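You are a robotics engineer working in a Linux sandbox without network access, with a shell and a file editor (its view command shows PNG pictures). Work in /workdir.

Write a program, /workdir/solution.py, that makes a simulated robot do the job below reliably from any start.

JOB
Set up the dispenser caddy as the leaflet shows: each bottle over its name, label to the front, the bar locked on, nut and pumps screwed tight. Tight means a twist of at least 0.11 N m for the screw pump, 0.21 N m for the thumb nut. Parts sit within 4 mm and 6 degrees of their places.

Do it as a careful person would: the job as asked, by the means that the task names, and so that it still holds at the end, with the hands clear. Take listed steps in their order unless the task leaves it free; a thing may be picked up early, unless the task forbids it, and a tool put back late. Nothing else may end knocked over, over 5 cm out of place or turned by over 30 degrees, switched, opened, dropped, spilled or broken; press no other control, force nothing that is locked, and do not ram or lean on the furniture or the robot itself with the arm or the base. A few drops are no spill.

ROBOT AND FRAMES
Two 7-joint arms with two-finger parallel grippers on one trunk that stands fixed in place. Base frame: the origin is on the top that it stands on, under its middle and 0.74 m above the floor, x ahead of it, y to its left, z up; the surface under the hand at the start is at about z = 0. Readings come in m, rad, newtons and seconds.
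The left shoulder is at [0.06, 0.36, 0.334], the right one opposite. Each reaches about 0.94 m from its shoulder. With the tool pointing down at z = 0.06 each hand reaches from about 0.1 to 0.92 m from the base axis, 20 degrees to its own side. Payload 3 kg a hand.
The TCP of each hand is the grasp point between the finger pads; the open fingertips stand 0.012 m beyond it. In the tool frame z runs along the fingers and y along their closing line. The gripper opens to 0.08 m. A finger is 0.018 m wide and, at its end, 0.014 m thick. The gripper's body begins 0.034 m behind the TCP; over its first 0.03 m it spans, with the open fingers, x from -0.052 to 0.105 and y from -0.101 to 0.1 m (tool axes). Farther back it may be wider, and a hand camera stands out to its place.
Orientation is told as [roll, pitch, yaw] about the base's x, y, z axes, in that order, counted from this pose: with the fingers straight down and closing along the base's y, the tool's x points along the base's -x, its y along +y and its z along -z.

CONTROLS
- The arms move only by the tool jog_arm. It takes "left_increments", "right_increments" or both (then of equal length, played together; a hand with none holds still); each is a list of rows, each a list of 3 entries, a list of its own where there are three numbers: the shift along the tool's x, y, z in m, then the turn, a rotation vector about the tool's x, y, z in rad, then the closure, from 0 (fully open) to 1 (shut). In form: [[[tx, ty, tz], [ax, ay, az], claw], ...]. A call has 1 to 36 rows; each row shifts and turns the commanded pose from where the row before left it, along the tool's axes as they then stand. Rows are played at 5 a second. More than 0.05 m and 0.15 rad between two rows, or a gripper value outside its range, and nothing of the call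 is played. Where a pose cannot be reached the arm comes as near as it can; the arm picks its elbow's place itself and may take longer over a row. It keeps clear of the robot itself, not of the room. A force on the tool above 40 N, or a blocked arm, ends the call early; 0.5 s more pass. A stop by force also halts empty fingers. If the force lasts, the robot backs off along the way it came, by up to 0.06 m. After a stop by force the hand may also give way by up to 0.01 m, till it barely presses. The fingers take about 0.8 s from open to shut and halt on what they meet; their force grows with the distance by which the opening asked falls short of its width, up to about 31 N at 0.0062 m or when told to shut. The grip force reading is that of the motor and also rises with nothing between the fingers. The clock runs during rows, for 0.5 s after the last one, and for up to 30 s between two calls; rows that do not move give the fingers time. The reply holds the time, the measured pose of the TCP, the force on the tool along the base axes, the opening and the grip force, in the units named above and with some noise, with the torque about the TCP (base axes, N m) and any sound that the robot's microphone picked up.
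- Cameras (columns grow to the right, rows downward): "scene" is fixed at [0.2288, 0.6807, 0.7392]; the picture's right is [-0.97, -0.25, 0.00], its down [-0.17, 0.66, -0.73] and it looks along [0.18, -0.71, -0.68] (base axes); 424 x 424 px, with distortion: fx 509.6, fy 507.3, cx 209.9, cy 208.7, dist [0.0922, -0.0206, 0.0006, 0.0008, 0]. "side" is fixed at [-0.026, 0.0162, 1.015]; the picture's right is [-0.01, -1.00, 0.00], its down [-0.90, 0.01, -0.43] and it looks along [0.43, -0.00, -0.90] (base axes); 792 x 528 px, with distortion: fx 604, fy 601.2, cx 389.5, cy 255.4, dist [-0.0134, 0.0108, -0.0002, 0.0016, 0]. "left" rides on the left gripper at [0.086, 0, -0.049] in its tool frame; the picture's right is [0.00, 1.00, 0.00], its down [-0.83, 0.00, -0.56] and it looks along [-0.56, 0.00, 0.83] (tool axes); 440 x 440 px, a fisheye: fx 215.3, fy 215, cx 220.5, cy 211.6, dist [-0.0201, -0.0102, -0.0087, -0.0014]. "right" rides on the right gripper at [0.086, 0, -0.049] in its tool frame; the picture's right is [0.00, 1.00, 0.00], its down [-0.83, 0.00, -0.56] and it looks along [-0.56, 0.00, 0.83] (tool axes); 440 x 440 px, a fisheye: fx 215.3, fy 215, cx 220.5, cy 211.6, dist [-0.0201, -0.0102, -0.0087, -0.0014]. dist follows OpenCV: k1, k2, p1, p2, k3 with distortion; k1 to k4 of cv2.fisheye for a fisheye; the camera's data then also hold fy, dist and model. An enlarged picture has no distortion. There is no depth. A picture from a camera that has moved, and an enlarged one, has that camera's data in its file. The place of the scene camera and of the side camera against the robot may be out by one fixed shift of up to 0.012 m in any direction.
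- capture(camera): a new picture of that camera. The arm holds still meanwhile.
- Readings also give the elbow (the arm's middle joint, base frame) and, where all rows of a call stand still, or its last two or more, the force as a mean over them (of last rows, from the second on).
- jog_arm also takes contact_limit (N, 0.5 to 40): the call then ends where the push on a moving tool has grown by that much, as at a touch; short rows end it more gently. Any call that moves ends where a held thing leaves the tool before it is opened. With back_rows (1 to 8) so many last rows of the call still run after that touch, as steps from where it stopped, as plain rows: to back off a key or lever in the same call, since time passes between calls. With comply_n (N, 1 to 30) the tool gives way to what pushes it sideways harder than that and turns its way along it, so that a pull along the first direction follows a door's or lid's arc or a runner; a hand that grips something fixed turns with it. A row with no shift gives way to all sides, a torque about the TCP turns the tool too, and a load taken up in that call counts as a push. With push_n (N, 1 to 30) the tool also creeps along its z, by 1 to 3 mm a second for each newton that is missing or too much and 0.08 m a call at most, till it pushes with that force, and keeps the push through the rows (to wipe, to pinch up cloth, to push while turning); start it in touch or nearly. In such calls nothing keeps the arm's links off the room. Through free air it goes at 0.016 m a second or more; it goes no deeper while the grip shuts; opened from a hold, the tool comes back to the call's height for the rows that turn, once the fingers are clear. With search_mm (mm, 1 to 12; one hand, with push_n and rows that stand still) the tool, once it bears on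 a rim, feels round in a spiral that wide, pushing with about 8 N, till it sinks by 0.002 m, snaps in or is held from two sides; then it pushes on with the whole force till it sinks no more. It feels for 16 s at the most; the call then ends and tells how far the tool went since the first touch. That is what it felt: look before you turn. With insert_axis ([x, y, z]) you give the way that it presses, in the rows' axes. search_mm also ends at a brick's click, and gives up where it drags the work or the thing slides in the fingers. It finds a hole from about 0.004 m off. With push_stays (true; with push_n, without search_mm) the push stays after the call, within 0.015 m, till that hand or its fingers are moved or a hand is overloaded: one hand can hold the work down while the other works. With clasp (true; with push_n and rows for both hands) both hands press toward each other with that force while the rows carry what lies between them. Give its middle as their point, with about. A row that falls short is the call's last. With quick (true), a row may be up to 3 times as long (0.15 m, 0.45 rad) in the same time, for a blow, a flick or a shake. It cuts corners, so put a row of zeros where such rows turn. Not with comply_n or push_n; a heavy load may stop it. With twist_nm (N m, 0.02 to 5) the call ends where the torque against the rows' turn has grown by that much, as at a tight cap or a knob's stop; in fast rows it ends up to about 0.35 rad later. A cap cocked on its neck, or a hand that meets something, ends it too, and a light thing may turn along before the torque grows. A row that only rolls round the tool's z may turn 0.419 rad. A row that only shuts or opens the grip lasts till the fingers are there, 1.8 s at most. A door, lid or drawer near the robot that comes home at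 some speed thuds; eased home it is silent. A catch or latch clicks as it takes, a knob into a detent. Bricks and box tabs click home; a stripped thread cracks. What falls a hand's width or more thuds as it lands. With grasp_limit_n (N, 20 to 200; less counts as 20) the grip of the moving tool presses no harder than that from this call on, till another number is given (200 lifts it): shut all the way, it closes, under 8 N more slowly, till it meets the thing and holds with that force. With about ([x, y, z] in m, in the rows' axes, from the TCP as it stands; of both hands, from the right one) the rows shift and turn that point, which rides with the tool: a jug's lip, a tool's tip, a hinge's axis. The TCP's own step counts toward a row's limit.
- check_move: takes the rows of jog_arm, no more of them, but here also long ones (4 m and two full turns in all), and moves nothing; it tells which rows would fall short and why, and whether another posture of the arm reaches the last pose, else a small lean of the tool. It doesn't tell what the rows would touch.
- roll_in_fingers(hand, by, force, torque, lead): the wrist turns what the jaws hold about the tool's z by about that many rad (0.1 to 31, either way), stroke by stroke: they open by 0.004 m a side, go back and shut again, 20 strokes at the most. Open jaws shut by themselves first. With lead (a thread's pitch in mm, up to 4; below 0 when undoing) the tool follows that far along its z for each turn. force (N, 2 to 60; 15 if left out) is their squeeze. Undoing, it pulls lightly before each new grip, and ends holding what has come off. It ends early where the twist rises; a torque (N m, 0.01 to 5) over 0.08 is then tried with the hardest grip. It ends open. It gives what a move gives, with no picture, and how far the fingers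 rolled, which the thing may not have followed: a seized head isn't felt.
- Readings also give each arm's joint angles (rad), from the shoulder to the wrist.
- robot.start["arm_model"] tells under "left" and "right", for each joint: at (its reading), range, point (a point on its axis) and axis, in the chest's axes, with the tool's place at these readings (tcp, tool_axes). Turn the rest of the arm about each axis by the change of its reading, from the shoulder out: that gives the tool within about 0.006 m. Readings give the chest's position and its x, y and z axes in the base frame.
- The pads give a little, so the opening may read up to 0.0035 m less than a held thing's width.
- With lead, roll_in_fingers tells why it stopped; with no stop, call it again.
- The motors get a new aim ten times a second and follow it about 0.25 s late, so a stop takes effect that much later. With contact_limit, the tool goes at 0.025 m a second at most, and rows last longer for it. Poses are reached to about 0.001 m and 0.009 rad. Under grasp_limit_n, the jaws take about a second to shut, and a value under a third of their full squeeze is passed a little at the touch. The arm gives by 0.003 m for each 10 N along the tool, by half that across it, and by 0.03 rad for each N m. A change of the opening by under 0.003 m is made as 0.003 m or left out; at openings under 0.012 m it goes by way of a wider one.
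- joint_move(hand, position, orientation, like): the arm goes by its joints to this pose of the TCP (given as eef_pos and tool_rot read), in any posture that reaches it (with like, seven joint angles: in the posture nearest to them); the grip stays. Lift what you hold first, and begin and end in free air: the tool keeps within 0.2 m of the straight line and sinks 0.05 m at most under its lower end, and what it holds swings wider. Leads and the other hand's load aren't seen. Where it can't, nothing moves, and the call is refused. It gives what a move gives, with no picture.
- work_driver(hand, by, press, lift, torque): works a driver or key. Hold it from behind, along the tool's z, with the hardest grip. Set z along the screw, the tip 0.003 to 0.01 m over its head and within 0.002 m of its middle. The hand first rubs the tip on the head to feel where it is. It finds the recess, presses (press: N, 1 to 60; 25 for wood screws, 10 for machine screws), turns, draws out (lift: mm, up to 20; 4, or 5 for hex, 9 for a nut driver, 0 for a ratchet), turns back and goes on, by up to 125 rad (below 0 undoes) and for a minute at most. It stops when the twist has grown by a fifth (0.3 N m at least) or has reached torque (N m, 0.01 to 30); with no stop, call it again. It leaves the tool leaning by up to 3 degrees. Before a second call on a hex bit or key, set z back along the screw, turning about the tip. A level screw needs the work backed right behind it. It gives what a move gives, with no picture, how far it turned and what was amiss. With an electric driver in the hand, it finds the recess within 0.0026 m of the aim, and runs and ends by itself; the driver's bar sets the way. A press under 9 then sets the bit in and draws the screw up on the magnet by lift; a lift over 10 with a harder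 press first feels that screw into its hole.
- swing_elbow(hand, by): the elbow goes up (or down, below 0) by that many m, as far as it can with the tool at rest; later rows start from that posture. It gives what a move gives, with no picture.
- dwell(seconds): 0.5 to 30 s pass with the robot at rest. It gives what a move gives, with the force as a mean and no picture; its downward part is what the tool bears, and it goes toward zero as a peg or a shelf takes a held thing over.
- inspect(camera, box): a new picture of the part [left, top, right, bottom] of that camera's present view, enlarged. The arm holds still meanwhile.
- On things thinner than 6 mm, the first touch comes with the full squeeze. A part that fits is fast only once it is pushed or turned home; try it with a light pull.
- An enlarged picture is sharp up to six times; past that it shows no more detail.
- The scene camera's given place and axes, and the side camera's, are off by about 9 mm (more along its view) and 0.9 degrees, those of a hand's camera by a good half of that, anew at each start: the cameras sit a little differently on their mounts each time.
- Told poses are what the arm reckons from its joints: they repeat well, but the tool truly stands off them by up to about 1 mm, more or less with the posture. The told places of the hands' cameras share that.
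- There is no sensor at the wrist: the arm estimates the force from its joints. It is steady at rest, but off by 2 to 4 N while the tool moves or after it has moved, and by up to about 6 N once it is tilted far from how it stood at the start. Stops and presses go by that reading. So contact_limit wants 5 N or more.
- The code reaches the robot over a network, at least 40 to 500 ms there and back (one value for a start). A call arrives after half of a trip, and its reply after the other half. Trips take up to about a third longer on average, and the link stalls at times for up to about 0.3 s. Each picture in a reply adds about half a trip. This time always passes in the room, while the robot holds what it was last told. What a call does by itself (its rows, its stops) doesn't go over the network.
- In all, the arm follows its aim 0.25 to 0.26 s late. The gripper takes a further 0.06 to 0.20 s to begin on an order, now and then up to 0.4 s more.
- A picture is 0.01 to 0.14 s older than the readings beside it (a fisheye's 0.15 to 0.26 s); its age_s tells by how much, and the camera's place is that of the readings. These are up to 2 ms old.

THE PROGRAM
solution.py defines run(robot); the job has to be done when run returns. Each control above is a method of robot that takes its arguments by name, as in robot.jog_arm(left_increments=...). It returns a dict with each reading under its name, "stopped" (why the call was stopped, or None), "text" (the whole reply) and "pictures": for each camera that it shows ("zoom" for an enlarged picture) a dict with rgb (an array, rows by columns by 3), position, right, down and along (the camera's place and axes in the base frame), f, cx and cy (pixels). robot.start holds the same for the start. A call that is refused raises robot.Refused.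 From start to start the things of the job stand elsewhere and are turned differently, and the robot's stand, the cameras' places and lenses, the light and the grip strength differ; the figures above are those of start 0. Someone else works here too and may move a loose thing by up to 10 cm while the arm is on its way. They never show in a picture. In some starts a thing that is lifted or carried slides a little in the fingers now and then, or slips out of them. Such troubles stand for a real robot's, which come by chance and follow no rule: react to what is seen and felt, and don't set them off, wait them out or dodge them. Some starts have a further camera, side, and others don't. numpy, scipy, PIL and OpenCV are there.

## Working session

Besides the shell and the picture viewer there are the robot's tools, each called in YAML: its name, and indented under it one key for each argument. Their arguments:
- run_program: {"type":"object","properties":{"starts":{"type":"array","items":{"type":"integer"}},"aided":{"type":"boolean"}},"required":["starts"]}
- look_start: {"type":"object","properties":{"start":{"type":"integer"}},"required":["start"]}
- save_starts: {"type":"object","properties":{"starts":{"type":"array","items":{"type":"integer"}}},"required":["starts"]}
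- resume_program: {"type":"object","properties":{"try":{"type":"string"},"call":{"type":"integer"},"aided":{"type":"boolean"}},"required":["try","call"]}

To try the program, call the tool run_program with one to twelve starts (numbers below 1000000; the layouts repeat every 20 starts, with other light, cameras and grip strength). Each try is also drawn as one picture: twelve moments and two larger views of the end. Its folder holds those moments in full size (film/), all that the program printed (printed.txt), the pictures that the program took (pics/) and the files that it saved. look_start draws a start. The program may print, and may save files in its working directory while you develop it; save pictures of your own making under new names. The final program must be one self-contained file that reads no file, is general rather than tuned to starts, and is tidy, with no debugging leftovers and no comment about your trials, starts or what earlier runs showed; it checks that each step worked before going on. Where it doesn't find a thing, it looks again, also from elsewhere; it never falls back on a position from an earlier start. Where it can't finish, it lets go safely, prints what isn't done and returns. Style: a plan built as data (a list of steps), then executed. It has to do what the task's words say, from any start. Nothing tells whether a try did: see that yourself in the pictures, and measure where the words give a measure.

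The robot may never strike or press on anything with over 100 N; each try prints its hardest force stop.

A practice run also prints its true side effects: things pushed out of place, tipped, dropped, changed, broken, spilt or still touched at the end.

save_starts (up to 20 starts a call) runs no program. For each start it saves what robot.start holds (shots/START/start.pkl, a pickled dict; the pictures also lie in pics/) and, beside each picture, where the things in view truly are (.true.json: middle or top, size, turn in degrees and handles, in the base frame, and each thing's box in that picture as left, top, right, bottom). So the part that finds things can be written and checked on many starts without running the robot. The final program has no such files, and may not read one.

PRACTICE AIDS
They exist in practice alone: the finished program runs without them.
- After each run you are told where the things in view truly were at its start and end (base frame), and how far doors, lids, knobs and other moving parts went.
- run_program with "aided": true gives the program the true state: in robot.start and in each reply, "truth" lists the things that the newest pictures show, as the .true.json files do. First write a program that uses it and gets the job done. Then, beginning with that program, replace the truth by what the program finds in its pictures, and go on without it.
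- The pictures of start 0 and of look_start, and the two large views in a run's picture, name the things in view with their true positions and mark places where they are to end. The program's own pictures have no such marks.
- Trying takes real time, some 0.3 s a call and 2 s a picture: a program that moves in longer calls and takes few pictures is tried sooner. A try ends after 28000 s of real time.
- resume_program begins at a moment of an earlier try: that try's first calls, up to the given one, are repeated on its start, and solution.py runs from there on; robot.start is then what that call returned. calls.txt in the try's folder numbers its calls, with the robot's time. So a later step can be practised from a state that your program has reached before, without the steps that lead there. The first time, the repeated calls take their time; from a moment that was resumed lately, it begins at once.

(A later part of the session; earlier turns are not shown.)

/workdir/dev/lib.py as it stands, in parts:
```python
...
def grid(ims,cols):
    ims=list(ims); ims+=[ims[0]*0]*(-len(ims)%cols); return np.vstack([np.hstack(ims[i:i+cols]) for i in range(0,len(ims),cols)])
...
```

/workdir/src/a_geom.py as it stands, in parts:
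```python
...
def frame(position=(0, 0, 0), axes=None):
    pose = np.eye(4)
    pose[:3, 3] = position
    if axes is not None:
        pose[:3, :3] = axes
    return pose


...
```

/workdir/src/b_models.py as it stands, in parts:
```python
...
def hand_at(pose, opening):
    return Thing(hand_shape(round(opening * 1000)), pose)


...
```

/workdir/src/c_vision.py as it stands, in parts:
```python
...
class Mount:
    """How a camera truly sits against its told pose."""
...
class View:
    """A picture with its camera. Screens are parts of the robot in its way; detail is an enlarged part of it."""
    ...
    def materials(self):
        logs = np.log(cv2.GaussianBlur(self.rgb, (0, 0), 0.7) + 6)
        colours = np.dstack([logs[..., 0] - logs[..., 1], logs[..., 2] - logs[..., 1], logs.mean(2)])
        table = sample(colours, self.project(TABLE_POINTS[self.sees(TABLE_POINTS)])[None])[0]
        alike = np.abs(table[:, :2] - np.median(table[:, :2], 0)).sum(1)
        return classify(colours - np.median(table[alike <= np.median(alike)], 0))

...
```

```bash
cd /workdir && cat src/c_vision.py src/d_find.py dev/lib.py dev/t1.py dev/base.py
```

```text
# ---------------------------------------------------------------- pictures

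# Each material is a line through colours: red and blue against green, and brightness,
# all as logarithms and counted from the colour of the table.
PALETTE = {
    'table': [(0.01, -0.02, -0.8), (0, 0, -0.2), (-0.01, 0.015, 0.25)],
    'dark': [(-0.03, 0.10, -1.9), (-0.045, 0.13, -0.6)],
    'white': [(-0.04, 0.07, -0.3), (-0.06, 0.10, 0.1), (-0.09, 0.16, 0.45)],
    'green': [(-0.2, -0.1, -0.9), (-0.5, -0.1, -1.2), (-0.3, 0.04, -0.55), (-0.19, 0.15, 0.0)],
    'brown': [(0.3, -0.2, -1.9), (0.42, -0.45, -1.2), (0.27, -0.15, -0.75), (0.18, 0.02, -0.5), (0.04, 0.14, -0.05)],
    'wood': [(0.11, -0.08, -0.1), (0.17, -0.22, -0.55), (0.16, -0.27, -1.1)],
    'brass': [(0.16, -0.62, -0.9), (0.08, -0.42, -0.3), (0.03, -0.33, 0.35), (-0.1, -0.15, 0.6), (-0.12, 0.15, 0.85)],
}
COLOUR_SPREAD = np.array([0.035, 0.045, 0.2], np.float32)
TABLE_POINTS = np.array([(x, y, 0) for x in np.arange(0.12, 0.5, 0.008) for y in np.arange(-0.52, 0.62, 0.008)])


def classify(colours):
    """For each material, how likely each colour belongs to it."""
    colours, distances = colours / COLOUR_SPREAD, []
    for line in PALETTE.values():
        line, pieces = np.array(line, np.float32) / COLOUR_SPREAD, []
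        for a, b in zip(line, line[1:]):
            share = np.clip((colours - a) @ (b - a) / ((b - a) @ (b - a)), 0, 1)
            pieces.append(np.linalg.norm(colours - a - share[..., None] * (b - a), axis=-1))
        distances.append(np.min(pieces, 0))
    odds = np.exp(-2 * (distances - np.min(distances, 0)))
    likely = dict(zip(PALETTE, odds / odds.sum(0)))
    likely['print'] = likely['white'] + 0.5 * (1 - likely['white'] - likely['table'])
    return likely


def sample(image, pixels):
    pixels = pixels.astype(np.float32)
    return cv2.remap(image, pixels[..., 0], pixels[..., 1], cv2.INTER_LINEAR, borderMode=cv2.BORDER_REPLICATE)


class Mount:
    """How a camera truly sits against its told pose."""

    def __init__(self):
        self.error = np.eye(4)


class View:
    """A picture with its camera. Screens are parts of the robot in its way; detail is an enlarged part of it."""

    def __init__(self, picture, mount, screens):
        self.rgb = np.asarray(picture['rgb'], np.float32)
        axes = np.c_[picture['right'], picture['down'], picture['along']]
        self.told = frame(picture['position'], Rotation.from_matrix(axes).as_matrix())
        self.focal = np.array([picture['f'], picture.get('fy', picture['f'])], float)
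        self.centre = np.array([picture['cx'], picture['cy']], float)
        self.size = np.array(self.rgb.shape[1::-1])
        self.fisheye = picture['dist'] if picture.get('model') == 'fisheye' else None
        self.mount, self.screens, self.detail = mount, screens, None

    @property
    def pose(self):
        return self.told @ self.mount.error

    @property
    def eye(self):
        return self.pose[:3, 3]

    @cached_property
    def smooth(self):
        return cv2.GaussianBlur(np.log(self.rgb + 30), (0, 0), 0.7)

    @cached_property
    def materials(self):
        logs = np.log(cv2.GaussianBlur(self.rgb, (0, 0), 0.7) + 6)
        colours = np.dstack([logs[..., 0] - logs[..., 1], logs[..., 2] - logs[..., 1], logs.mean(2)])
        table = sample(colours, self.project(TABLE_POINTS[self.sees(TABLE_POINTS)])[None])[0]
        alike = np.abs(table[:, :2] - np.median(table[:, :2], 0)).sum(1)
        return classify(colours - np.median(table[alike <= np.median(alike)], 0))

    def pixels(self, local):
        """Pixels of points in the camera's frame."""
        off = np.hypot(local[..., 0], local[..., 1]) + 1e-12
        if self.fisheye is None:
            bent = off / np.maximum(local[..., 2], 1e-4)
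        else:
            angle = np.minimum(np.arctan2(off, local[..., 2]), 1.3)
            bent = angle * (1 + sum(k * angle ** (2 * i + 2) for i, k in enumerate(self.fisheye)))
        return self.centre + self.focal * local[..., :2] * (bent / off)[..., None]

    def project(self, points):
        return self.pixels(apply(inverse(self.pose), points))

    def shows(self, pixels):
        inside = ((pixels >= 3) & (pixels <= self.size - 4)).all(-1)
        if self.fisheye is not None:
            inside &= np.linalg.norm(pixels - self.centre, axis=-1) < self.size[0] / 2 - 5
        return inside

    def sees(self, points, things=()):
        """Which points are in the picture and behind neither these things nor the robot."""
        rays, depth = unit(points - self.eye), np.linalg.norm(points - self.eye, axis=1)
        seen = self.shows(self.project(points))
        for others, margin in ((things, -0.0003), (self.screens, 0.001)):
            for other in others:
                seen[seen] = other.entry(self.eye, rays[seen], margin) > depth[seen]
        return seen


# ------------------------------------------------------------- silhouettes


class Window:
    """A small pinhole picture of a ball of space: what each pixel gains if a new thing explains it.

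    A pixel gains 1 where it has the new thing's colour and nothing known accounts for that, and
    loses 1 where it shows the table or a known thing that the new thing would have to hide.
    """

    def __init__(self, view, scene, colours, centre=None, radius=np.inf, size=112):
        axes, half = view.pose[:3, :3], 1.55
        distance = 0.4 if centre is None else np.linalg.norm(centre - view.eye)
        if distance > 1.3 * radius:
            forward = unit(centre - view.eye)
            right = unit(np.cross(axes[:, 1], forward))
            axes, half = np.c_[right, np.cross(forward, right), forward], radius / np.sqrt(distance ** 2 - radius ** 2)
        self.pose, self.size, self.focal = frame(view.eye, axes), size, size / 2 / half
        line = (np.arange(size) - (size - 1) / 2) / self.focal
        local = unit(np.dstack(np.meshgrid(line, line) + (np.ones((size, size)),)))
        self.rays = local @ axes.T
        pixels = view.pixels(self.rays @ view.pose[:3, :3])
        seen = {name: sample(image, pixels) for name, image in view.materials.items()}
        explained, depth = self.explain(seen, scene, view.screens)
        behind = depth > distance + min(radius, 1.0) - 0.02
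        area = local[..., 2] ** 3 * (distance / self.focal) ** 2 * view.shows(pixels)
        likely = np.dstack([seen[colour] for colour in colours])
        gain = likely - explained[..., None]
        self.fresh = np.where(behind[..., None], gain, np.maximum(gain, 0)) * (area[..., None] > 0)
        self.gain = (self.fresh * area[..., None]).astype(np.float32)
        self.open = (area * (behind | (likely.max(2) > explained))).astype(np.float32)
        self.match = (likely * self.open[..., None]).astype(np.float32)

    def explain(self, seen, scene, screens):
        """How well the known scene accounts for each pixel, and the depth of the thing that does."""
        eye, rays = self.pose[:3, 3], self.rays.reshape(-1, 3)
        ground = eye - rays * eye[2] / np.minimum(rays[:, 2:], -1e-3)
        explained = np.where(scene.on_table(ground), seen['table'].ravel(), 1.0)
        depth = np.full(len(rays), np.inf)
        for thing in scene.things + screens:
            own_eye, own_rays = apply(inverse(thing.pose), eye), rays @ thing.pose[:3, :3]
            for solid in thing.shape.solids:
                entry = solid.entry(own_eye, own_rays, 0.001 if solid.colour else 0.002)
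                hit = entry < np.inf
                fits = seen[solid.colour].ravel()[hit] if solid.colour not in (None, 'print') else 1.0
                explained[hit] = np.maximum(explained[hit], fits)
                depth[hit] = np.minimum(depth[hit], entry[hit])
        return explained.reshape(self.size, -1), depth.reshape(self.size, -1)

    def project(self, points):
        local = apply(inverse(self.pose), points)
        return (self.size - 1) / 2 + self.focal * local[..., :2] / np.maximum(local[..., 2:], 0.004)

    def paint(self, shape, pose):
        """The shape's silhouette, one layer for each of its colours."""
        canvas = np.zeros(self.gain.shape, np.float32)
        eye = apply(inverse(pose), self.pose[:3, 3])
        solids = sorted(shape.solids, key=lambda solid: -np.linalg.norm(solid.middle - eye))
        patches = [(solid.corners, [float(colour == solid.colour) for colour in shape.colours]) for solid in solids]
        patches += [(hole, 0) for hole in shape.holes]
        pixels = (16 * self.project(apply(pose, np.vstack([corners for corners, _ in patches])))).astype(np.int32)
        first = 0
        for corners, paint in patches:
            cv2.fillConvexPoly(canvas, cv2.convexHull(pixels[first:first + len(corners)]), paint, shift=4)
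            first += len(corners)
        return canvas


class Evidence:
    """What some views say about a shape near a place."""

    def __init__(self, shape, centre, views, scene, reach=0.03):
        self.shape, self.centre = shape, centre
        size = 96 if shape.radius < 0.08 else 176
        self.windows = [Window(view, scene, shape.colours, centre, shape.radius + reach, size) for view in views]
        self.windows = [window for window in self.windows if window.open.any()]

    def score(self, pose):
        return sum(np.vdot(window.paint(self.shape, pose), window.gain) for window in self.windows)

    def cover(self, pose):
        """The share of the silhouette's unhidden part that has the right colour."""
        masks = [window.paint(self.shape, pose) for window in self.windows]
        match = sum(np.vdot(mask, window.match) for mask, window in zip(masks, self.windows))
        return match / (sum(np.vdot(mask.sum(2), window.open) for mask, window in zip(masks, self.windows)) + 1e-5)

    def climb(self, pose, freedom, rounds=14):
        """Improve a pose by random steps that shrink; the columns of freedom span the first steps."""
        random, best = np.random.default_rng(0), self.score(pose)
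        for scale in np.geomspace(1, 0.1, rounds):
            for step in scale * random.normal(size=(16, 6)) * (random.random((16, 6)) < 0.6) @ freedom.T:
                trial = nudged(pose, step, apply(pose, self.shape.middle))
                score = self.score(trial)
                if score > best:
                    pose, best = trial, score
        return best, pose


def seeds(shape, rests, views, scene, count=30000):
    """Promising poses: ways to rest (any way at all, if none are given) laid on pixels of the shape's colour."""
    random = np.random.default_rng(0)
    marks = [(point, shape.colours.index(solid.colour)) for solid in shape.solids for point in solid.skin(shape.spacing)]
    points, layers = map(np.array, zip(*[marks[i] for i in random.permutation(len(marks))[:48]]))
    windows = [Window(view, scene, shape.colours, size=400) for view in views]
    spots = [window.rays[(window.fresh[..., 0] > 0.5) & (window.rays[..., 2] < -0.2)] for window in windows]
    spots = np.vstack([np.c_[rays, np.tile(view.eye, (len(rays), 1))] for rays, view in zip(spots, views)])
    if not len(spots):
        return []
    weight = -spots[:, 2] ** 3
    rays, eyes = np.split(spots[random.choice(len(spots), count, p=weight / weight.sum())], 2, axis=1)
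    anchors = random.choice(points[layers == 0], count)
    if rests:
        ways = np.array(rests)[random.integers(len(rests), size=count)]
        axes = Rotation.from_rotvec(random.uniform(0, TURN, (count, 1)) * Z).as_matrix() @ ways[:, :3, :3]
        anchors = np.einsum('nij,nj->ni', axes, anchors)
        heights = anchors[:, 2] + ways[:, 2, 3]
    else:
        axes = Rotation.from_quat(random.normal(size=(count, 4))).as_matrix()
        anchors = np.einsum('nij,nj->ni', axes, anchors)
        heights = random.uniform(0, 0.14, count)
    origins = eyes + rays * ((heights - eyes[:, 2]) / rays[:, 2])[:, None] - anchors
    placed = np.einsum('nij,kj->nki', axes, points) + origins[:, None]
    score = np.where(scene.on_table(origins) & (placed[..., 2].min(1) > -0.004), 0.0, -np.inf)
    for window in windows:
        pixels = np.clip(window.project(placed).round().astype(int), 0, window.size - 1)
        score += window.fresh[pixels[..., 1], pixels[..., 0], layers].mean(1)
    chosen = []
    for i in np.argsort(-score)[:600]:
        if score[i] > 0 and all(np.abs(placed[i] - placed[k]).max() > 0.006 + 0.15 * shape.radius for k in chosen):
            chosen.append(i)
    return [frame(origins[i], axes[i]) for i in chosen[:40]]


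# ------------------------------------------------------------------- edges


def visible_edges(view, thing, scene):
    """Base-frame points of the edges that a view shows, their pixels and normals there, and which are outlines."""
    points, along, outline = thing.shape.edges(apply(inverse(thing.pose), view.eye))
    points, along = apply(thing.pose, points), along @ thing.pose[:3, :3].T
    keep = view.sees(points, scene.things) & (np.abs(np.sum(unit(points - view.eye) * along, 1)) < 0.96)
    pixels = view.project(points[keep])
    tangents = unit(view.project(points[keep] + 1e-4 * along[keep]) - pixels)
    return points[keep], pixels, tangents[:, ::-1] * [-1, 1], outline[keep]


def nearest_edges(view, pixels, normals, reach):
    """For each pixel: the offset along its normal to the likeliest edge, and how clear that edge is."""
    offsets = np.arange(-reach - 1, reach + 1.25, 0.5)
    line = pixels[:, None] + offsets[None, :, None] * normals[:, None]
    tangents = (normals[:, ::-1] * [1, -1])[:, None]
    profile = np.mean([sample(view.smooth, line + k * tangents) for k in (-2, -1, 0, 1, 2)], 0)
    contrast = np.linalg.norm(profile[:, 2:] - profile[:, :-2], axis=2)
    before, here, after, offsets = contrast[:, :-2], contrast[:, 1:-1], contrast[:, 2:], offsets[2:-2]
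    merit = np.where((here >= before) & (here > after), here / (here + 0.1), 0) * np.exp(-0.7 * (offsets / reach) ** 2)
    best = (np.arange(len(pixels)), merit.argmax(1))
    bend = np.maximum(2 * here[best] - before[best] - after[best], 1e-6)
    offset = offsets[best[1]] + 0.25 * np.clip((after[best] - before[best]) / bend, -1, 1)
    return offset, np.where(merit[best] > 0, np.clip((here[best] - 0.015) / 0.06, 0, 1), 0)


def fit_edges(thing, views, scene, freedom):
    """Move a thing within its freedom onto the edges in the views.

    Returns the share of its outline that was found, and the information on its six coordinates.
    """
    start, details = thing.pose, [view.detail or view for view in views]
    rounds = [(views, 2.5, 0), (views, 2, 0), (details, 4, 0), (details, 3, 0.3), (details, 2.5, 0.3), (details, 2, 0.3)]
    for pictures, reach, crease_weight in rounds:
        information, pull, found = np.zeros((6, 6)), np.zeros(6), [np.zeros(3)]
        for view in pictures:
            points, pixels, normals, outline = visible_edges(view, thing, scene)
            if len(points) > 2:
                offset, clear = nearest_edges(view, pixels, normals, reach)
                weight = clear * np.where(outline, 1, crease_weight) / (1 + (2 * offset / reach) ** 2) ** 2
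                slope = np.array([np.sum((view.project(points + 1e-6 * axis) - pixels) * normals, 1) / 1e-6
                                  for axis in np.eye(3)]).T
                jacobian = np.c_[slope, np.cross(points - thing.middle, slope)]
                information += jacobian.T @ (jacobian * weight[:, None])
                pull += jacobian.T @ (weight * offset)
                found.append((clear * (np.abs(offset) < 1.5))[outline])
        drift = np.linalg.pinv(freedom) @ step_between(start, thing.pose, apply(start, thing.shape.middle))
        step = freedom @ np.linalg.solve(freedom.T @ information @ freedom + np.eye(6), freedom.T @ pull - drift)
        thing.pose = nudged(thing.pose, step, thing.middle)
    return np.concatenate(found).mean(), information


# ---------------------------------------------------------- finding things


def freedom(shift, turn, axes=np.eye(3)):
    """How far a thing may be off along and about some axes; a single number counts for all three."""
    return np.kron(np.eye(2), axes) * np.r_[np.ones(3) * shift, np.ones(3) * turn]


RESTING = freedom((0.005, 0.005, 0.0003), (0.002, 0.002, 0.12))
LOOSE = freedom(0.005, 0.15)


@dataclass
class Scene:
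    """The things known so far, and where the table ends at the walls."""
    things: list = field(default_factory=list)
    right: float = -0.8
    back: float = 0.9

    def without(self, *things):
        return Scene([thing for thing in self.things if thing not in things], self.right, self.back)

    def on_table(self, points):
        x, y = points[..., 0], points[..., 1]
        return (x > -0.04) & (x < self.back) & (y > self.right) & (y < 0.76)

    def find_walls(self, views):
        xs, ys = np.arange(0.2, 0.9, 0.004), np.arange(0.7, -0.8, -0.004)
        grid = np.dstack(np.meshgrid(xs, ys, 0, indexing='ij'))
        table, looks = np.zeros((2,) + grid.shape[:2])
        for view in views:
            seen = view.sees(grid.reshape(-1, 3), self.things).reshape(looks.shape)
            table += seen * sample(view.materials['table'], view.project(grid))
            looks += seen

        def end(places, table, looks):
            return places[np.argmax(np.cumsum(table - 0.35 * looks))]
        self.right = end(ys, table[xs < 0.6].sum(0), looks[xs < 0.6].sum(0))
        self.back = end(xs, table[:, ys > self.right].sum(1), looks[:, ys > self.right].sum(1))


def settle(thing, views, scene, play):
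    """Fit a thing that is about where it is thought to be; returns how well it then matches, from 0 to 1."""
    evidence = Evidence(thing.shape, thing.middle, views, scene)
    thing.pose = evidence.climb(thing.pose, play)[1]
    outline = fit_edges(thing, views, scene, play)[0]
    return evidence.cover(thing.pose), outline


def best_pose(shape, poses, views, scene, play, rounds=14):
    """The score and pose that the most promising of some poses climb to."""
    evidence, rated = [], []
    for pose in poses:
        middle = apply(pose, shape.middle)
        near = [item for item in evidence if np.linalg.norm(item.centre - middle) < 0.02]
        if not near and len(evidence) < 6:
            evidence.append(Evidence(shape, middle, views, scene, 0.045))
            near = evidence[-1:]
        if near:
            rated.append((near[0].score(pose), pose, near[0]))
    for keep, effort in ((12, rounds // 3), (3, rounds)):
        rated = [item.climb(pose, play, effort) + (item,) for _, pose, item in sorted(rated, key=lambda r: -r[0])[:keep]]
    return max(rated, key=lambda r: r[0], default=(0.0, None))[:2]


import sys,glob,pickle,time,os
for _f in sorted(glob.glob('/workdir/src/[a-z]_*.py')): exec(compile(open(_f).read(),_f,'exec'))
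np.set_printoptions(precision=2,suppress=True,linewidth=200)
def draw(view,things,scene=None,sc=2,col=(0,0,255)):
    im=cv2.resize(view.rgb[:,:,::-1].astype(np.uint8),None,fx=sc,fy=sc,interpolation=cv2.INTER_CUBIC)
    for t in things:
        P,U,N,O=visible_edges(view,t,(scene or Scene(list(things))).without(t))
        for u,o in zip(U,O): cv2.circle(im,tuple(np.round(((u+.5)*sc-.5)*8).astype(int)),5,col if o else (255,0,0),-1,cv2.LINE_AA,3)
    return im
def grid(ims,cols):
    ims=list(ims); ims+=[ims[0]*0]*(-len(ims)%cols); return np.vstack([np.hstack(ims[i:i+cols]) for i in range(0,len(ims),cols)])
lg=lambda T:np.r_[T[:3,3]*1e3,rotation_vector(T[:3,:3])*1e3]
from lib import *
import subprocess
if not os.path.exists('mounts.pkl'):
    subprocess.run([sys.executable,'-c',"from dims2 import *\npickle.dump({s:{h:m.error for h,m in calib(s)[0].items()} for s in (0,2,4,7,8,10,14,15,16,17,19)},open('mounts.pkl','wb'))"])
MT=pickle.load(open('mounts.pkl','rb'))
def lying(roll): return frame(0.0146*Z)@spin(QUARTER*X)@spin(roll*Z)
K={'leaflet':(leaflet_shape(),[np.eye(4)]),'dispenser caddy':(caddy_shape(),[np.eye(4)]),'pump stand':(stand_shape(),[np.eye(4)])}
for n,c in (('shampoo','brown'),('conditioner','green'),('body wash','white')): K[n+' bottle']=(bottle_shape(c),[np.eye(4),frame(.023*Z)@spin(QUARTER*X)])
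K['locking bar']=(bar_shape(),[frame(.012*Z),np.eye(4)])
K['screw pump']=(pump_shape(),[frame(.094*Z),lying(1.17),lying(-1.17)])
K['thumb nut']=(nut_shape(),[np.eye(4)])
for s in map(int,sys.argv[1:]):
    L=pickle.load(open(glob.glob(f'/workdir/runs/00[68]_start{s}/log.pkl')[0],'rb')); M={h:Mount() for h in('left','right')}
    views=[View(i['pic'],M[i['hand']],[hand_at(frame(*i['pose']),i['width'])]) for i in L['items'] if i['tag']=='survey']
    sc=Scene(robot_body(np.array([(.06,.36,.334),(.06,-.36,.334)]))); sc.find_walls(views); print('start',s,'walls',round(sc.right,3),round(sc.back,3))
    for name in list(K)[:-1]+['screw pump']*2+['thumb nut']:
        if name=='pump stand':
            for h in M: M[h].error=MT[s][h]
        shape,rests=K[name]; t0=time.time(); S=seeds(shape,rests,views,sc); t1=time.time()
        score,pose=best_pose(shape,S,views,sc,RESTING); t2=time.time()
        if pose is None: print(name,'none'); continue
        t=Thing(shape,pose); q=settle(t,views,sc,RESTING); sc.things.append(t)
        tt=min([x for x in L['start']['truth'] if x['name']==name],key=lambda x:np.linalg.norm(x['centre']-t.middle),default=None)
        print(f'  {name:18s} {score*1e4:6.1f}',np.array(q),(t.middle-tt['centre'])*1e3 if tt else '', round(np.degrees(wrap(heading(t.pose[:3,0])-np.radians(tt['yaw']))),1) if tt else '',f'{t1-t0:.1f} {t2-t1:.1f} {time.time()-t2:.1f}')
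    cv2.imwrite(f'/workdir/v/s{s}.png',grid([draw(v,sc.things,sc) for v in views[:2]],2))
import numpy as np, pickle, json
from scipy.spatial.transform import Rotation as Rot
VERB=[0]
R0=np.diag([-1.,1,-1])
def rz(a): return Rot.from_euler('z',a).as_matrix()
def ry(a): return Rot.from_euler('y',a).as_matrix()
def rx(a): return Rot.from_euler('x',a).as_matrix()
def rv(v): return Rot.from_rotvec(v).as_matrix()
def logR(R): return Rot.from_matrix(R).as_rotvec()
def down(yaw,pitch=0): return rz(yaw)@ry(pitch)@R0
class Bot:
    def __init__(s,robot):
        s.r=robot; s.cmd={}; s.last=robot.start; s.claw={h:1-robot.start[h+'_gripper_width']/0.08 for h in('left','right')}
        for h in s.claw:
            s.claw[h]=1.0 if robot.start[h+'_finger_force']>8 else float(np.clip(s.claw[h],0,1))
    def pose(s,h):
        return np.array(s.last[h+'_eef_pos']),Rot.from_euler('xyz',s.last[h+'_tool_rot']).as_matrix()@R0
    def base(s,h):
        p,R=s.pose(h); c=s.cmd.get(h)
        if c is not None and np.linalg.norm(c[0]-p)<0.0025 and np.linalg.norm(logR(c[1].T@R))<0.015: return c
        return p,R
    def rows(s,h,way,claw=None,v=0.04,w=0.14,start=None):
        p,R=start or s.base(h); rows=[]; c=s.claw[h] if claw is None else claw
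        for p1,R1 in way:
            p1=np.array(p1,float); d=logR(R.T@R1)
            roll=np.linalg.norm(d[:2])<1e-6
            n=max(1,int(np.ceil(max(np.linalg.norm(p1-p)/v,np.linalg.norm(d)/w))))
            dp=(p1-p)/n
            for i in range(n):
                rows.append([list(map(float,R.T@dp)),list(map(float,d/n)),float(c)]); R=R@rv(d/n)
            p=p1
        return rows
    def jog(s,h,rows,**k):
        for i in range(0,len(rows),36):
            p,R=s.base(h)
            for r in rows[i:i+36]: p=p+R@r[0]; R=R@rv(r[1])
            s.cmd[h]=(p,R)
            s.last=s.r.jog_arm(**{h+'_increments':rows[i:i+36]},**k)
            s.claw[h]=rows[i:i+36][-1][2]
            if VERB[0]: s.show(h,'   jog')
            if s.last['stopped'] or 'push_n' in k: s.cmd[h]=None
            if s.last['stopped']: break
        return s.last
    def go(s,h,p,R=None,claw=None,v=0.04,w=0.14,**k):
        if R is None: R=s.base(h)[1]
        return s.jog(h,s.rows(h,[(p,R)],claw,v,w),**k)
    def grip(s,h,c,n=1,**k):
        return s.jog(h,[[[0,0,0],[0,0,0],c]]*n,**k)
    def show(s,h,tag=''):
        l=s.last; print(tag,'t',l['t'],h,*[l[h+'_'+k] for k in('eef_pos','tool_rot','contact_force','wrist_torque','gripper_width','finger_force','joint angles')])
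        ex=[x for x in l['text'].split('\n') if not x.startswith(('left','right','chest','t:'))]
        if ex: print('   ',str(ex).replace("the force on the tool changed by as much as was asked; the commanded pose now lies on the row's line, as far along as the tool got",'CONTACT'))
    def zoom(s,h,P,half,save=None):
        p,R=s.pose(h); c=s.r.start['pictures'][h] if h in s.r.start.get('pictures',{}) else dict(f=215.,cx=220,cy=212)
        pc=p+R@np.array([.086,0,-.049]); A=R@np.array([[0,1,0],[-.8267,0,-.5628],[-.5628,0,.8267]]).T
        q=A.T@(np.array(P)-pc); th=np.arctan2(np.hypot(*q[:2]),q[2]); u=np.array([c['cx'],c['cy']])+c['f']*th*(1-0.02*th*th-0.01*th**4)*q[:2]/(np.hypot(*q[:2])+1e-9)
        u=np.clip(u,half,440-half)
        return s.r.inspect(camera=h,box=[int(u[0]-half),int(u[1]-half),int(u[0]+half),int(u[1]+half)])
def thing(tr,name): return [t for t in tr if t['name']==name]
START=lambda n:pickle.load(open(f'/workdir/shots/{n}/start.pkl','rb'))
def proj(c,P):
    q=np.array([c['right'],c['down'],c['along']])@(np.array(P)-c['position'])
    return np.array([c['cx']+c['f']*q[0]/q[2],c['cy']+c['f']*q[1]/q[2]])
NSTART=[14]
def zoomfix(robot,cam,P,half):
    u=proj(START(NSTART[0])['pictures'][cam],P)
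    return robot.inspect(camera=cam,box=[int(u[0]-half*1.5),int(u[1]-half),int(u[0]+half*1.5),int(u[1]+half)])

def wrap(a): return (a+np.pi)%(2*np.pi)-np.pi
def T(t): return np.array(t['centre']),np.radians(t['yaw'])
def cl(w): return float(1-w/0.08)
Z=np.array([0,0,1.])
def truth(b,name,cam='side'):
    r=b.r.capture(camera=cam); L=thing(r['truth'],name)
    for t in L: print('   TRUTH',name,t['centre'],t['yaw'],t['tilt'],t['foot_top_z'])
    return L
class Log:
    def __init__(s,b): s.b=b; s.items=[]
    def add(s,tag,h,r):
        pic=list(r['pictures'].values())[0]
        s.items.append(dict(tag=tag,hand=h,pic=pic,pose=s.b.pose(h),width=s.b.last[h+'_gripper_width'],q=s.b.last[h+'_joint angles']))
        pickle.dump(dict(items=s.items,start=s.b.r.start),open('log.pkl','wb'))
def both(b,L,Rr,**k):
    a=b.rows('left',[L]); c=b.rows('right',[Rr]); n=max(len(a),len(c))
    a+=[[[0,0,0],[0,0,0],a[-1][2]]]*(n-len(a)); c+=[[[0,0,0],[0,0,0],c[-1][2]]]*(n-len(c))
    b.last=b.r.jog_arm(left_increments=a,right_increments=c,**k); b.cmd['left']=(np.array(L[0]),L[1]); b.cmd['right']=(np.array(Rr[0]),Rr[1])
    if b.last['stopped']: print('STOP',b.last['stopped'])
import builtins
_LOG=open('log.txt','a') if 'runs' in __import__('os').getcwd() else None
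def print(*a,**k): builtins.print(*a,**k,file=_LOG,flush=True)
def _show(s,h,tag=''):
    l=s.last; print(tag,l['t'],*[l[h+'_'+k] for k in('eef_pos','tool_rot','contact_force','wrist_torque','gripper_width','finger_force')],'q7',l[h+'_joint angles'][6])
    ex=[x for x in l['text'].split('\n') if not x.startswith(('left_','right_','chest','t:','head pan'))]
    if ex: print('   ',str(ex).replace("the force on the tool changed by as much as was asked; the commanded pose now lies on the row's line, as far along as the tool got",'CONTACT'))
Bot.show=_show
```

```bash
cd /workdir && sed -i 's/np.where((enter < leave) \& (leave > 0), enter, np.inf)/np.where((enter < leave) \& (enter > 0), enter, np.inf)/' src/a_geom.py && cd dev && time python3 t1.py 2
```

```text
start 2 walls -0.612 0.804
  leaflet             377.6 [0.76 0.36] [-26.4   24.51  -0.56] 141.3 0.9 0.7 0.2
  dispenser caddy     267.6 [0.65 0.85] [ 5.44 -4.52  1.93] -0.3 0.8 0.9 0.2
  pump stand          462.0 [0.8  0.83] [-0.95 -0.15  0.15] 178.9 0.8 0.8 0.2
  shampoo bottle       54.1 [0.52 0.77] [-0.4  -1.15  0.89] 3.6 0.9 0.4 0.1
  conditioner bottle   92.4 [0.79 0.75] [ 0.41 -1.98  1.16] -6.6 0.8 0.4 0.1
  body wash bottle    115.0 [0.94 0.24] [354.27 -12.28 -31.84] -41.6 1.0 0.4 0.1
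  locking bar         215.5 [0.81 0.95] [-1.25 -1.1  -0.59] 0.2 0.8 0.9 0.2
  screw pump           31.4 [0.94 0.59] [  8.68 -11.83   0.55] 104.2 0.9 0.5 0.2
  screw pump           23.2 [0.87 0.6 ] [ 0.6  -0.72 -0.57] 1.1 0.9 0.4 0.2
  screw pump           11.2 [0.43 0.84] [-2.59  0.34  0.06] 1.1 1.0 0.6 0.2
  thumb nut            11.6 [0.5  0.82] [-0.5  -1.    0.06] 155.3 0.9 0.3 0.1
real	0m19.003s
user	0m28.955s
sys	0m0.906s
```

View /workdir/v/s2.png

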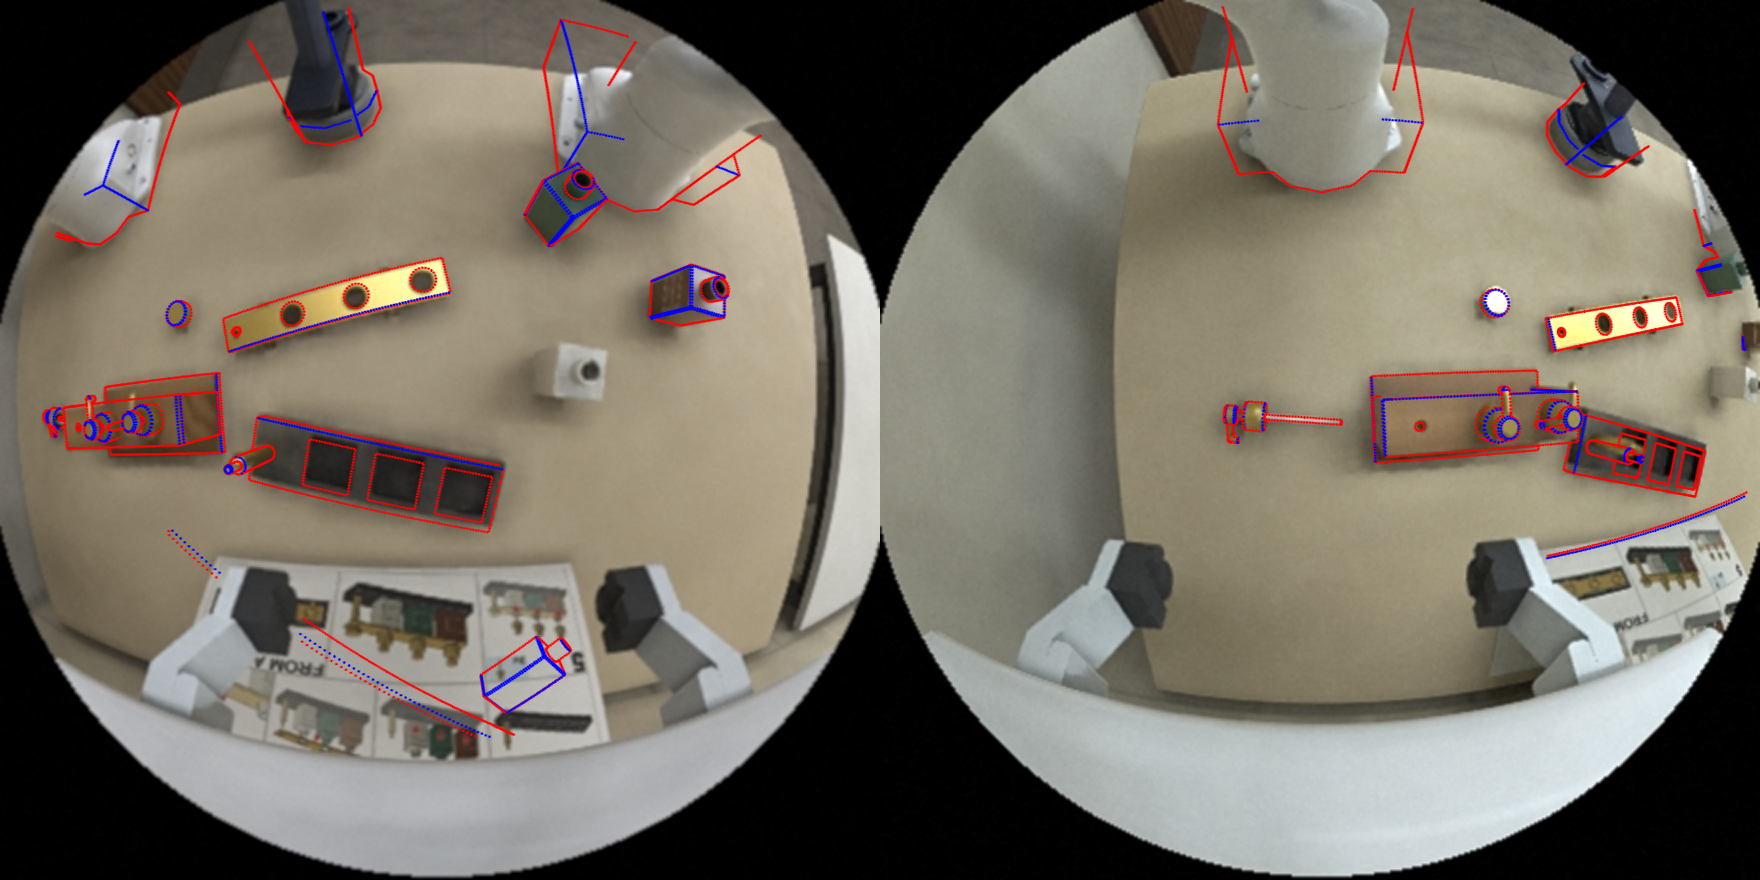

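```bash
cd /workdir && python3 dump.py 2 2>/dev/null | head -30; cat dump.py; cat dev/cls.py | head -40
```

```text
start 0 [0.5319, 0.2656, 0.3044] [0.6525, -0.1889, 0.3414] [-0.0, -0.0, 0.3341] [0.2288 0.6807 0.7392] [-0.026   0.0162  1.015 ]
    bar rest [0.303, 0.081, 0.006] [0.149, 0.052, 0.012] -88.0 0 [0.0, 0.012] 
    body wash bottle [0.419, 0.258, 0.056] [0.046, 0.046, 0.112] -114.0 0 [0.0, 0.112] 
    conditioner bottle [0.237, 0.285, 0.056] [0.046, 0.046, 0.112] -98.0 0 [0.0, 0.112] 
    dispenser caddy [0.432, 0.071, 0.059] [0.26, 0.068, 0.118] -83.0 0 [0.0, 0.118] 
    leaflet [0.617, 0.033, 0.133] [0.42, 0.193, 0.265] -91.0 0 [0.0, 0.265] 
    locking bar [0.302, 0.086, 0.015] [0.246, 0.038, 0.006] -88.0 0 [0.012, 0.018] 
    pump stand [0.437, -0.245, 0.047] [0.19, 0.09, 0.094] -84.0 0 [0.0, 0.094] 
    screw pump [0.405, -0.15, 0.021] [0.03, 0.048, 0.119] 19.0 90 [-0.002, 0.045] 
    screw pump [0.428, -0.246, 0.076] [0.03, 0.048, 0.119] -84.0 0 [0.016, 0.135] 
    screw pump [0.457, -0.35, 0.011] [0.03, 0.048, 0.119] 69.0 90 [-0.012, 0.035] 
    shampoo bottle [0.422, 0.335, 0.056] [0.046, 0.046, 0.112] 16.0 0 [0.0, 0.112] 
    thumb nut [0.253, -0.116, 0.011] [0.03, 0.03, 0.021] -94.0 0 [0.0, 0.021] 
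start 1 [0.5398, 0.2306, 0.3358] [0.5686, -0.2152, 0.3339] [0.0001, 0.0001, 0.3339] [-0.0884  0.0092  0.8693] [0.2541 0.916  0.444 ]
    body wash bottle [0.372, 0.269, 0.056] [0.046, 0.046, 0.112] -107.0 0 [0.0, 0.112] 
    conditioner bottle [0.205, 0.284, 0.056] [0.046, 0.046, 0.112] -25.0 0 [0.0, 0.112] 
    dispenser caddy [0.357, 0.076, 0.059] [0.26, 0.068, 0.118] -84.0 0 [0.0, 0.118] 
    leaflet [0.612, 0.164, 0.133] [0.42, 0.193, 0.265] -82.0 0 [0.0, 0.265] 
    locking bar [0.26, 0.023, 0.015] [0.246, 0.038, 0.006] -96.0 0 [0.012, 0.018] 
    pump stand [0.415, -0.212, 0.047] [0.19, 0.09, 0.094] -114.0 0 [0.0, 0.094] 
    screw pump [0.368, -0.369, 0.011] [0.03, 0.048, 0.119] -81.0 90 [-0.012, 0.035] 
    screw pump [0.407, -0.208, 0.076] [0.03, 0.048, 0.119] -114.0 0 [0.016, 0.135] 
    screw pump [0.434, -0.148, 0.076] [0.03, 0.048, 0.119] -122.0 0 [0.016, 0.135] 
    shampoo bottle [0.23, 0.439, 0.056] [0.046, 0.046, 0.112] 95.0 0 [0.0, 0.112] 
    thumb nut [0.192, -0.057, 0.011] [0.03, 0.03, 0.021] -75.0 0 [0.0, 0.021] 
start 2 [0.6186, 0.2673, 0.3763] [0.6084, -0.1953, 0.3706] [-0.0001, 0.0001, 0.334] [0.2031 0.6881 0.7893] [ 0.0509 -0.0151  1.0989]
    body wash bottle [0.332, 0.253, 0.056] [0.046, 0.046, 0.112] -97.0 0 [0.0, 0.112] 
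    conditioner bottle [0.159, 0.255, 0.056] [0.046, 0.046, 0.112] 132.0 0 [0.0, 0.112] 
    dispenser caddy [0.432, 0.065, 0.059] [0.26, 0.068, 0.118] -101.0 0 [0.0, 0.118] 
    leaflet [0.643, 0.074, 0.133] [0.42, 0.193, 0.265] -89.0 0 [0.0, 0.265] 
import json,glob,pickle,sys
for s in range(20):
    d={}
    for f in glob.glob(f'shots/{s}/pics/*.true.json'):
        for t in json.load(open(f))['things']:
            d[(t['name'],tuple(t['centre']))]=t
    st=pickle.load(open(f'shots/{s}/start.pkl','rb'))
    print('start',s, st['left_eef_pos'],st['right_eef_pos'], st['chest position'] if 'chest position' in st else '', st['pictures']['scene']['position'],st['pictures']['side']['position'])
    for k in sorted(d):
        t=d[k]; print('   ',t['name'],t['centre'],t['size'],t['yaw'],t['tilt'],t['foot_top_z'], {a:b for a,b in t.items() if a not in('name','centre','size','yaw','tilt','foot_top_z','box')} or '')
from dims import *
PALETTE = {
    'table': [(0.01, -0.02, -0.8), (0, 0, -0.2), (-0.01, 0.015, 0.25)],
    'dark': [(-0.03, 0.10, -1.9), (-0.045, 0.13, -0.6)],
    'white': [(-0.04, 0.07, -0.3), (-0.06, 0.10, 0.1), (-0.09, 0.16, 0.45)],
    'green': [(-0.2, -0.1, -0.9), (-0.5, -0.1, -1.2), (-0.3, 0.04, -0.55), (-0.19, 0.15, 0.0)],
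    'brown': [(0.42, -0.45, -1.2), (0.27, -0.15, -0.75), (0.18, 0.02, -0.5), (0.04, 0.14, -0.05)],
    'wood': [(0.11, -0.08, -0.1), (0.17, -0.22, -0.55), (0.16, -0.27, -1.1)],
    'brass': [(0.16, -0.62, -0.9), (0.08, -0.42, -0.3), (0.03, -0.33, 0.35), (-0.1, -0.15, 0.6), (-0.12, 0.15, 0.85)],
}
def feats(rgb):
    l=np.log(cv2.GaussianBlur(rgb.astype(np.float32),(0,0),.7)+6)
    return np.stack([l[...,0]-l[...,1],l[...,2]-l[...,1],l.mean(2)],-1)
def classify(F):
    s=np.array([1/.035,1/.045,1/.2],np.float32); F=F*s; D=[]
    for k,pl in PALETTE.items():
        pl=np.array(pl,np.float32)*s; d=[]
        for a,b in zip(pl,pl[1:]):
            t=np.clip((F-a)@(b-a)/((b-a)@(b-a)),0,1); d.append(np.linalg.norm(F-a-t[...,None]*(b-a),axis=-1))
        D.append(np.min(d,0))
    D=np.array(D); P=np.exp(-2*(D-D.min(0))); return P/P.sum(0)
cols=np.array([(120,160,190),(0,0,0),(255,255,255),(0,170,0),(0,0,220),(200,0,200),(0,230,255)],float)
if __name__=='__main__':
  rows=[]
  for s in (0,17,7):
    L=pickle.load(open(glob.glob(f'/workdir/runs/00[68]_start{s}/log.pkl')[0],'rb')); r=[]
    for i in L['items'][1:3]:
        v=View(i['pic'],Mount()); F=feats(v.rgb)
        g=np.stack(np.meshgrid(np.arange(.15,.5,.01),np.arange(-.25,.25,.01)+i['pose'][0][1],[0]),-1).reshape(1,-1,3)
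        t0=np.median(v.sample(v.project(g),F)[0],0)
        xs,ys=np.arange(.75,-.05,-.002),np.arange(.44,-.44,-.002)+i['pose'][0][1]*1.15
        G=np.stack([*np.meshgrid(xs,ys,indexing='ij'),np.zeros((len(xs),len(ys)))],-1); u=v.project(G)
        P=classify(v.sample(u,F)-t0)
        r+=[v.sample(u,v.rgb)[...,::-1],np.einsum('khw,kc->hwc',P,cols).astype(np.uint8)]
    rows.append(np.hstack(r))
  cv2.imwrite('/workdir/v/a.png',np.vstack(rows))
```

```bash
cd /workdir && python3 - <<'E'
import re
p='src/c_vision.py'; s=open(p).read()
s=s.replace("likely['print'] = likely['white'] + 0.5 * (1 - likely['white'] - likely['table'])","likely['print'] = 1 - likely['table']")
open(p,'w').write(s)
E
cd dev && time python3 t1.py 2 0 4 | grep -v bottle_
```

```text
start 2 walls -0.612 0.804
  leaflet             456.1 [0.84 0.49] [  9.9  -73.79   0.72] -132.1 1.0 0.8 0.2
  dispenser caddy     265.8 [0.65 0.85] [ 5.59 -4.58  1.52] -0.2 1.0 0.9 0.2
  pump stand          460.2 [0.8  0.84] [-1.32 -0.07  0.18] -0.9 0.8 0.9 0.2
  shampoo bottle       53.4 [0.52 0.78] [-0.54 -0.75 -0.51] -86.4 0.9 0.5 0.1
  conditioner bottle   91.3 [0.79 0.77] [ 0.31 -1.94  0.43] 83.6 0.8 0.3 0.1
  body wash bottle    120.5 [0.94 0.25] [353.99 -12.52 -32.05] -42.9 1.0 0.5 0.1
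  locking bar         213.1 [0.82 0.81] [ -2.48  -2.26 -10.22] 0.3 0.9 0.9 0.2
  screw pump           31.3 [0.94 0.57] [  6.55 -11.92   1.43] 93.9 1.0 0.6 0.2
  screw pump           23.2 [0.88 0.63] [ 1.15 -0.77 -0.6 ] -2.0 0.9 0.5 0.2
  screw pump           15.0 [0.64 0.42] [216.45 125.9  -63.65] 129.4 1.1 0.6 0.2
  thumb nut            11.5 [0.5  0.85] [-0.61 -1.04 -0.73] 147.6 1.0 0.3 0.1
start 0 walls -0.604 0.772
  leaflet            1159.1 [0.92 0.74] [-3.26  0.76  0.03] 0.1 0.9 0.7 0.2
  dispenser caddy     319.2 [0.71 0.68] [-0.02  2.14 -1.04] 0.7 0.8 0.9 0.2
  pump stand          502.3 [0.84 0.88] [-0.95 -2.5  -0.69] -179.9 0.9 0.9 0.2
  shampoo bottle       31.0 [0.35 0.73] [ 0.16 -1.64  1.53] 85.0 0.8 0.3 0.1
  conditioner bottle   79.0 [0.65 0.82] [-0.71 -0.25  0.67] -84.4 0.9 0.3 0.1
  body wash bottle     75.4 [0.9  0.44] [-349.77  460.01  -30.91] 23.9 0.8 0.4 0.1
  locking bar         276.5 [0.93 0.96] [-0.04 -1.46  0.8 ] 0.4 0.9 0.9 0.2
  screw pump           26.6 [0.94 0.65] [ 10.05 -10.59  -0.36] 98.7 0.9 0.5 0.2
  screw pump           19.2 [0.76 0.84] [ 1.18 -3.96 -9.46] 0.7 0.9 0.7 0.2
  screw pump            1.0 [0.73 0.41] [-2.49  3.83 -0.31] -89.9 1.1 0.7 0.2
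  thumb nut            23.7 [0.78 0.93] [-0.35 -2.03 -1.18] 49.7 1.0 0.3 0.1
start 4 walls -0.56 0.828
  leaflet            2281.4 [0.93 0.8 ] [ 1.99  0.61 -1.55] -0.5 1.0 0.8 0.2
  dispenser caddy     352.0 [0.73 0.72] [ 2.34 -0.92 -0.59] -0.6 0.9 1.1 0.3
  pump stand          457.6 [0.79 0.85] [-4.18 -0.55  1.32] 0.7 1.0 1.0 0.2
  shampoo bottle       52.6 [0.5  0.82] [-0.73 -0.12 -0.69] 174.1 1.0 0.3 0.1
  conditioner bottle   91.4 [0.71 0.84] [-1.64  0.2  -0.33] 95.3 0.9 0.3 0.1
  body wash bottle     48.6 [0.63 0.74] [-2.11 -1.14  0.88] -84.2 1.1 0.5 0.1
  locking bar         267.6 [0.91 0.94] [-1.46 -0.49  1.47] 0.0 0.9 1.1 0.2
  screw pump           38.2 [0.95 0.56] [ 9.25 -7.44  0.09] 111.9 1.1 0.6 0.2
  screw pump           29.1 [0.9 0.7] [-3.57 -1.14  0.44] -0.4 1.0 0.5 0.2
  screw pump           12.6 [0.56 0.84] [-3.07 -1.43  0.36] -0.8 1.2 0.7 0.2
  thumb nut            23.8 [0.79 0.94] [-4.2  -0.61 -0.03] -51.0 1.0 0.3 0.1
real	1m0.735s
user	1m32.634s
sys	0m2.588s
```

```bash
cd /workdir/dev && cat > t2.py <<'E'
from lib import *
cols=np.array([(120,160,190),(0,0,0),(255,255,255),(0,170,0),(0,0,220),(200,0,200),(0,230,255)],float)
rows=[]
for s in map(int,sys.argv[1:]):
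    L=pickle.load(open(glob.glob(f'/workdir/runs/00[68]_start{s}/log.pkl')[0],'rb')); M={h:Mount() for h in('left','right')}
    views=[View(i['pic'],M[i['hand']],[hand_at(frame(*i['pose']),i['width'])]) for i in L['items'] if i['tag']=='survey']
    rows+=[v.rgb[...,::-1].astype(np.uint8) for v in views]
    rows+=[np.einsum('khw,kc->hwc',np.array([v.materials[k] for k in PALETTE]),cols).astype(np.uint8) for v in views]
cv2.imwrite('/workdir/v/a.png',grid(rows,4))
E
python3 t2.py 2 0
```

```text
(no output)
```

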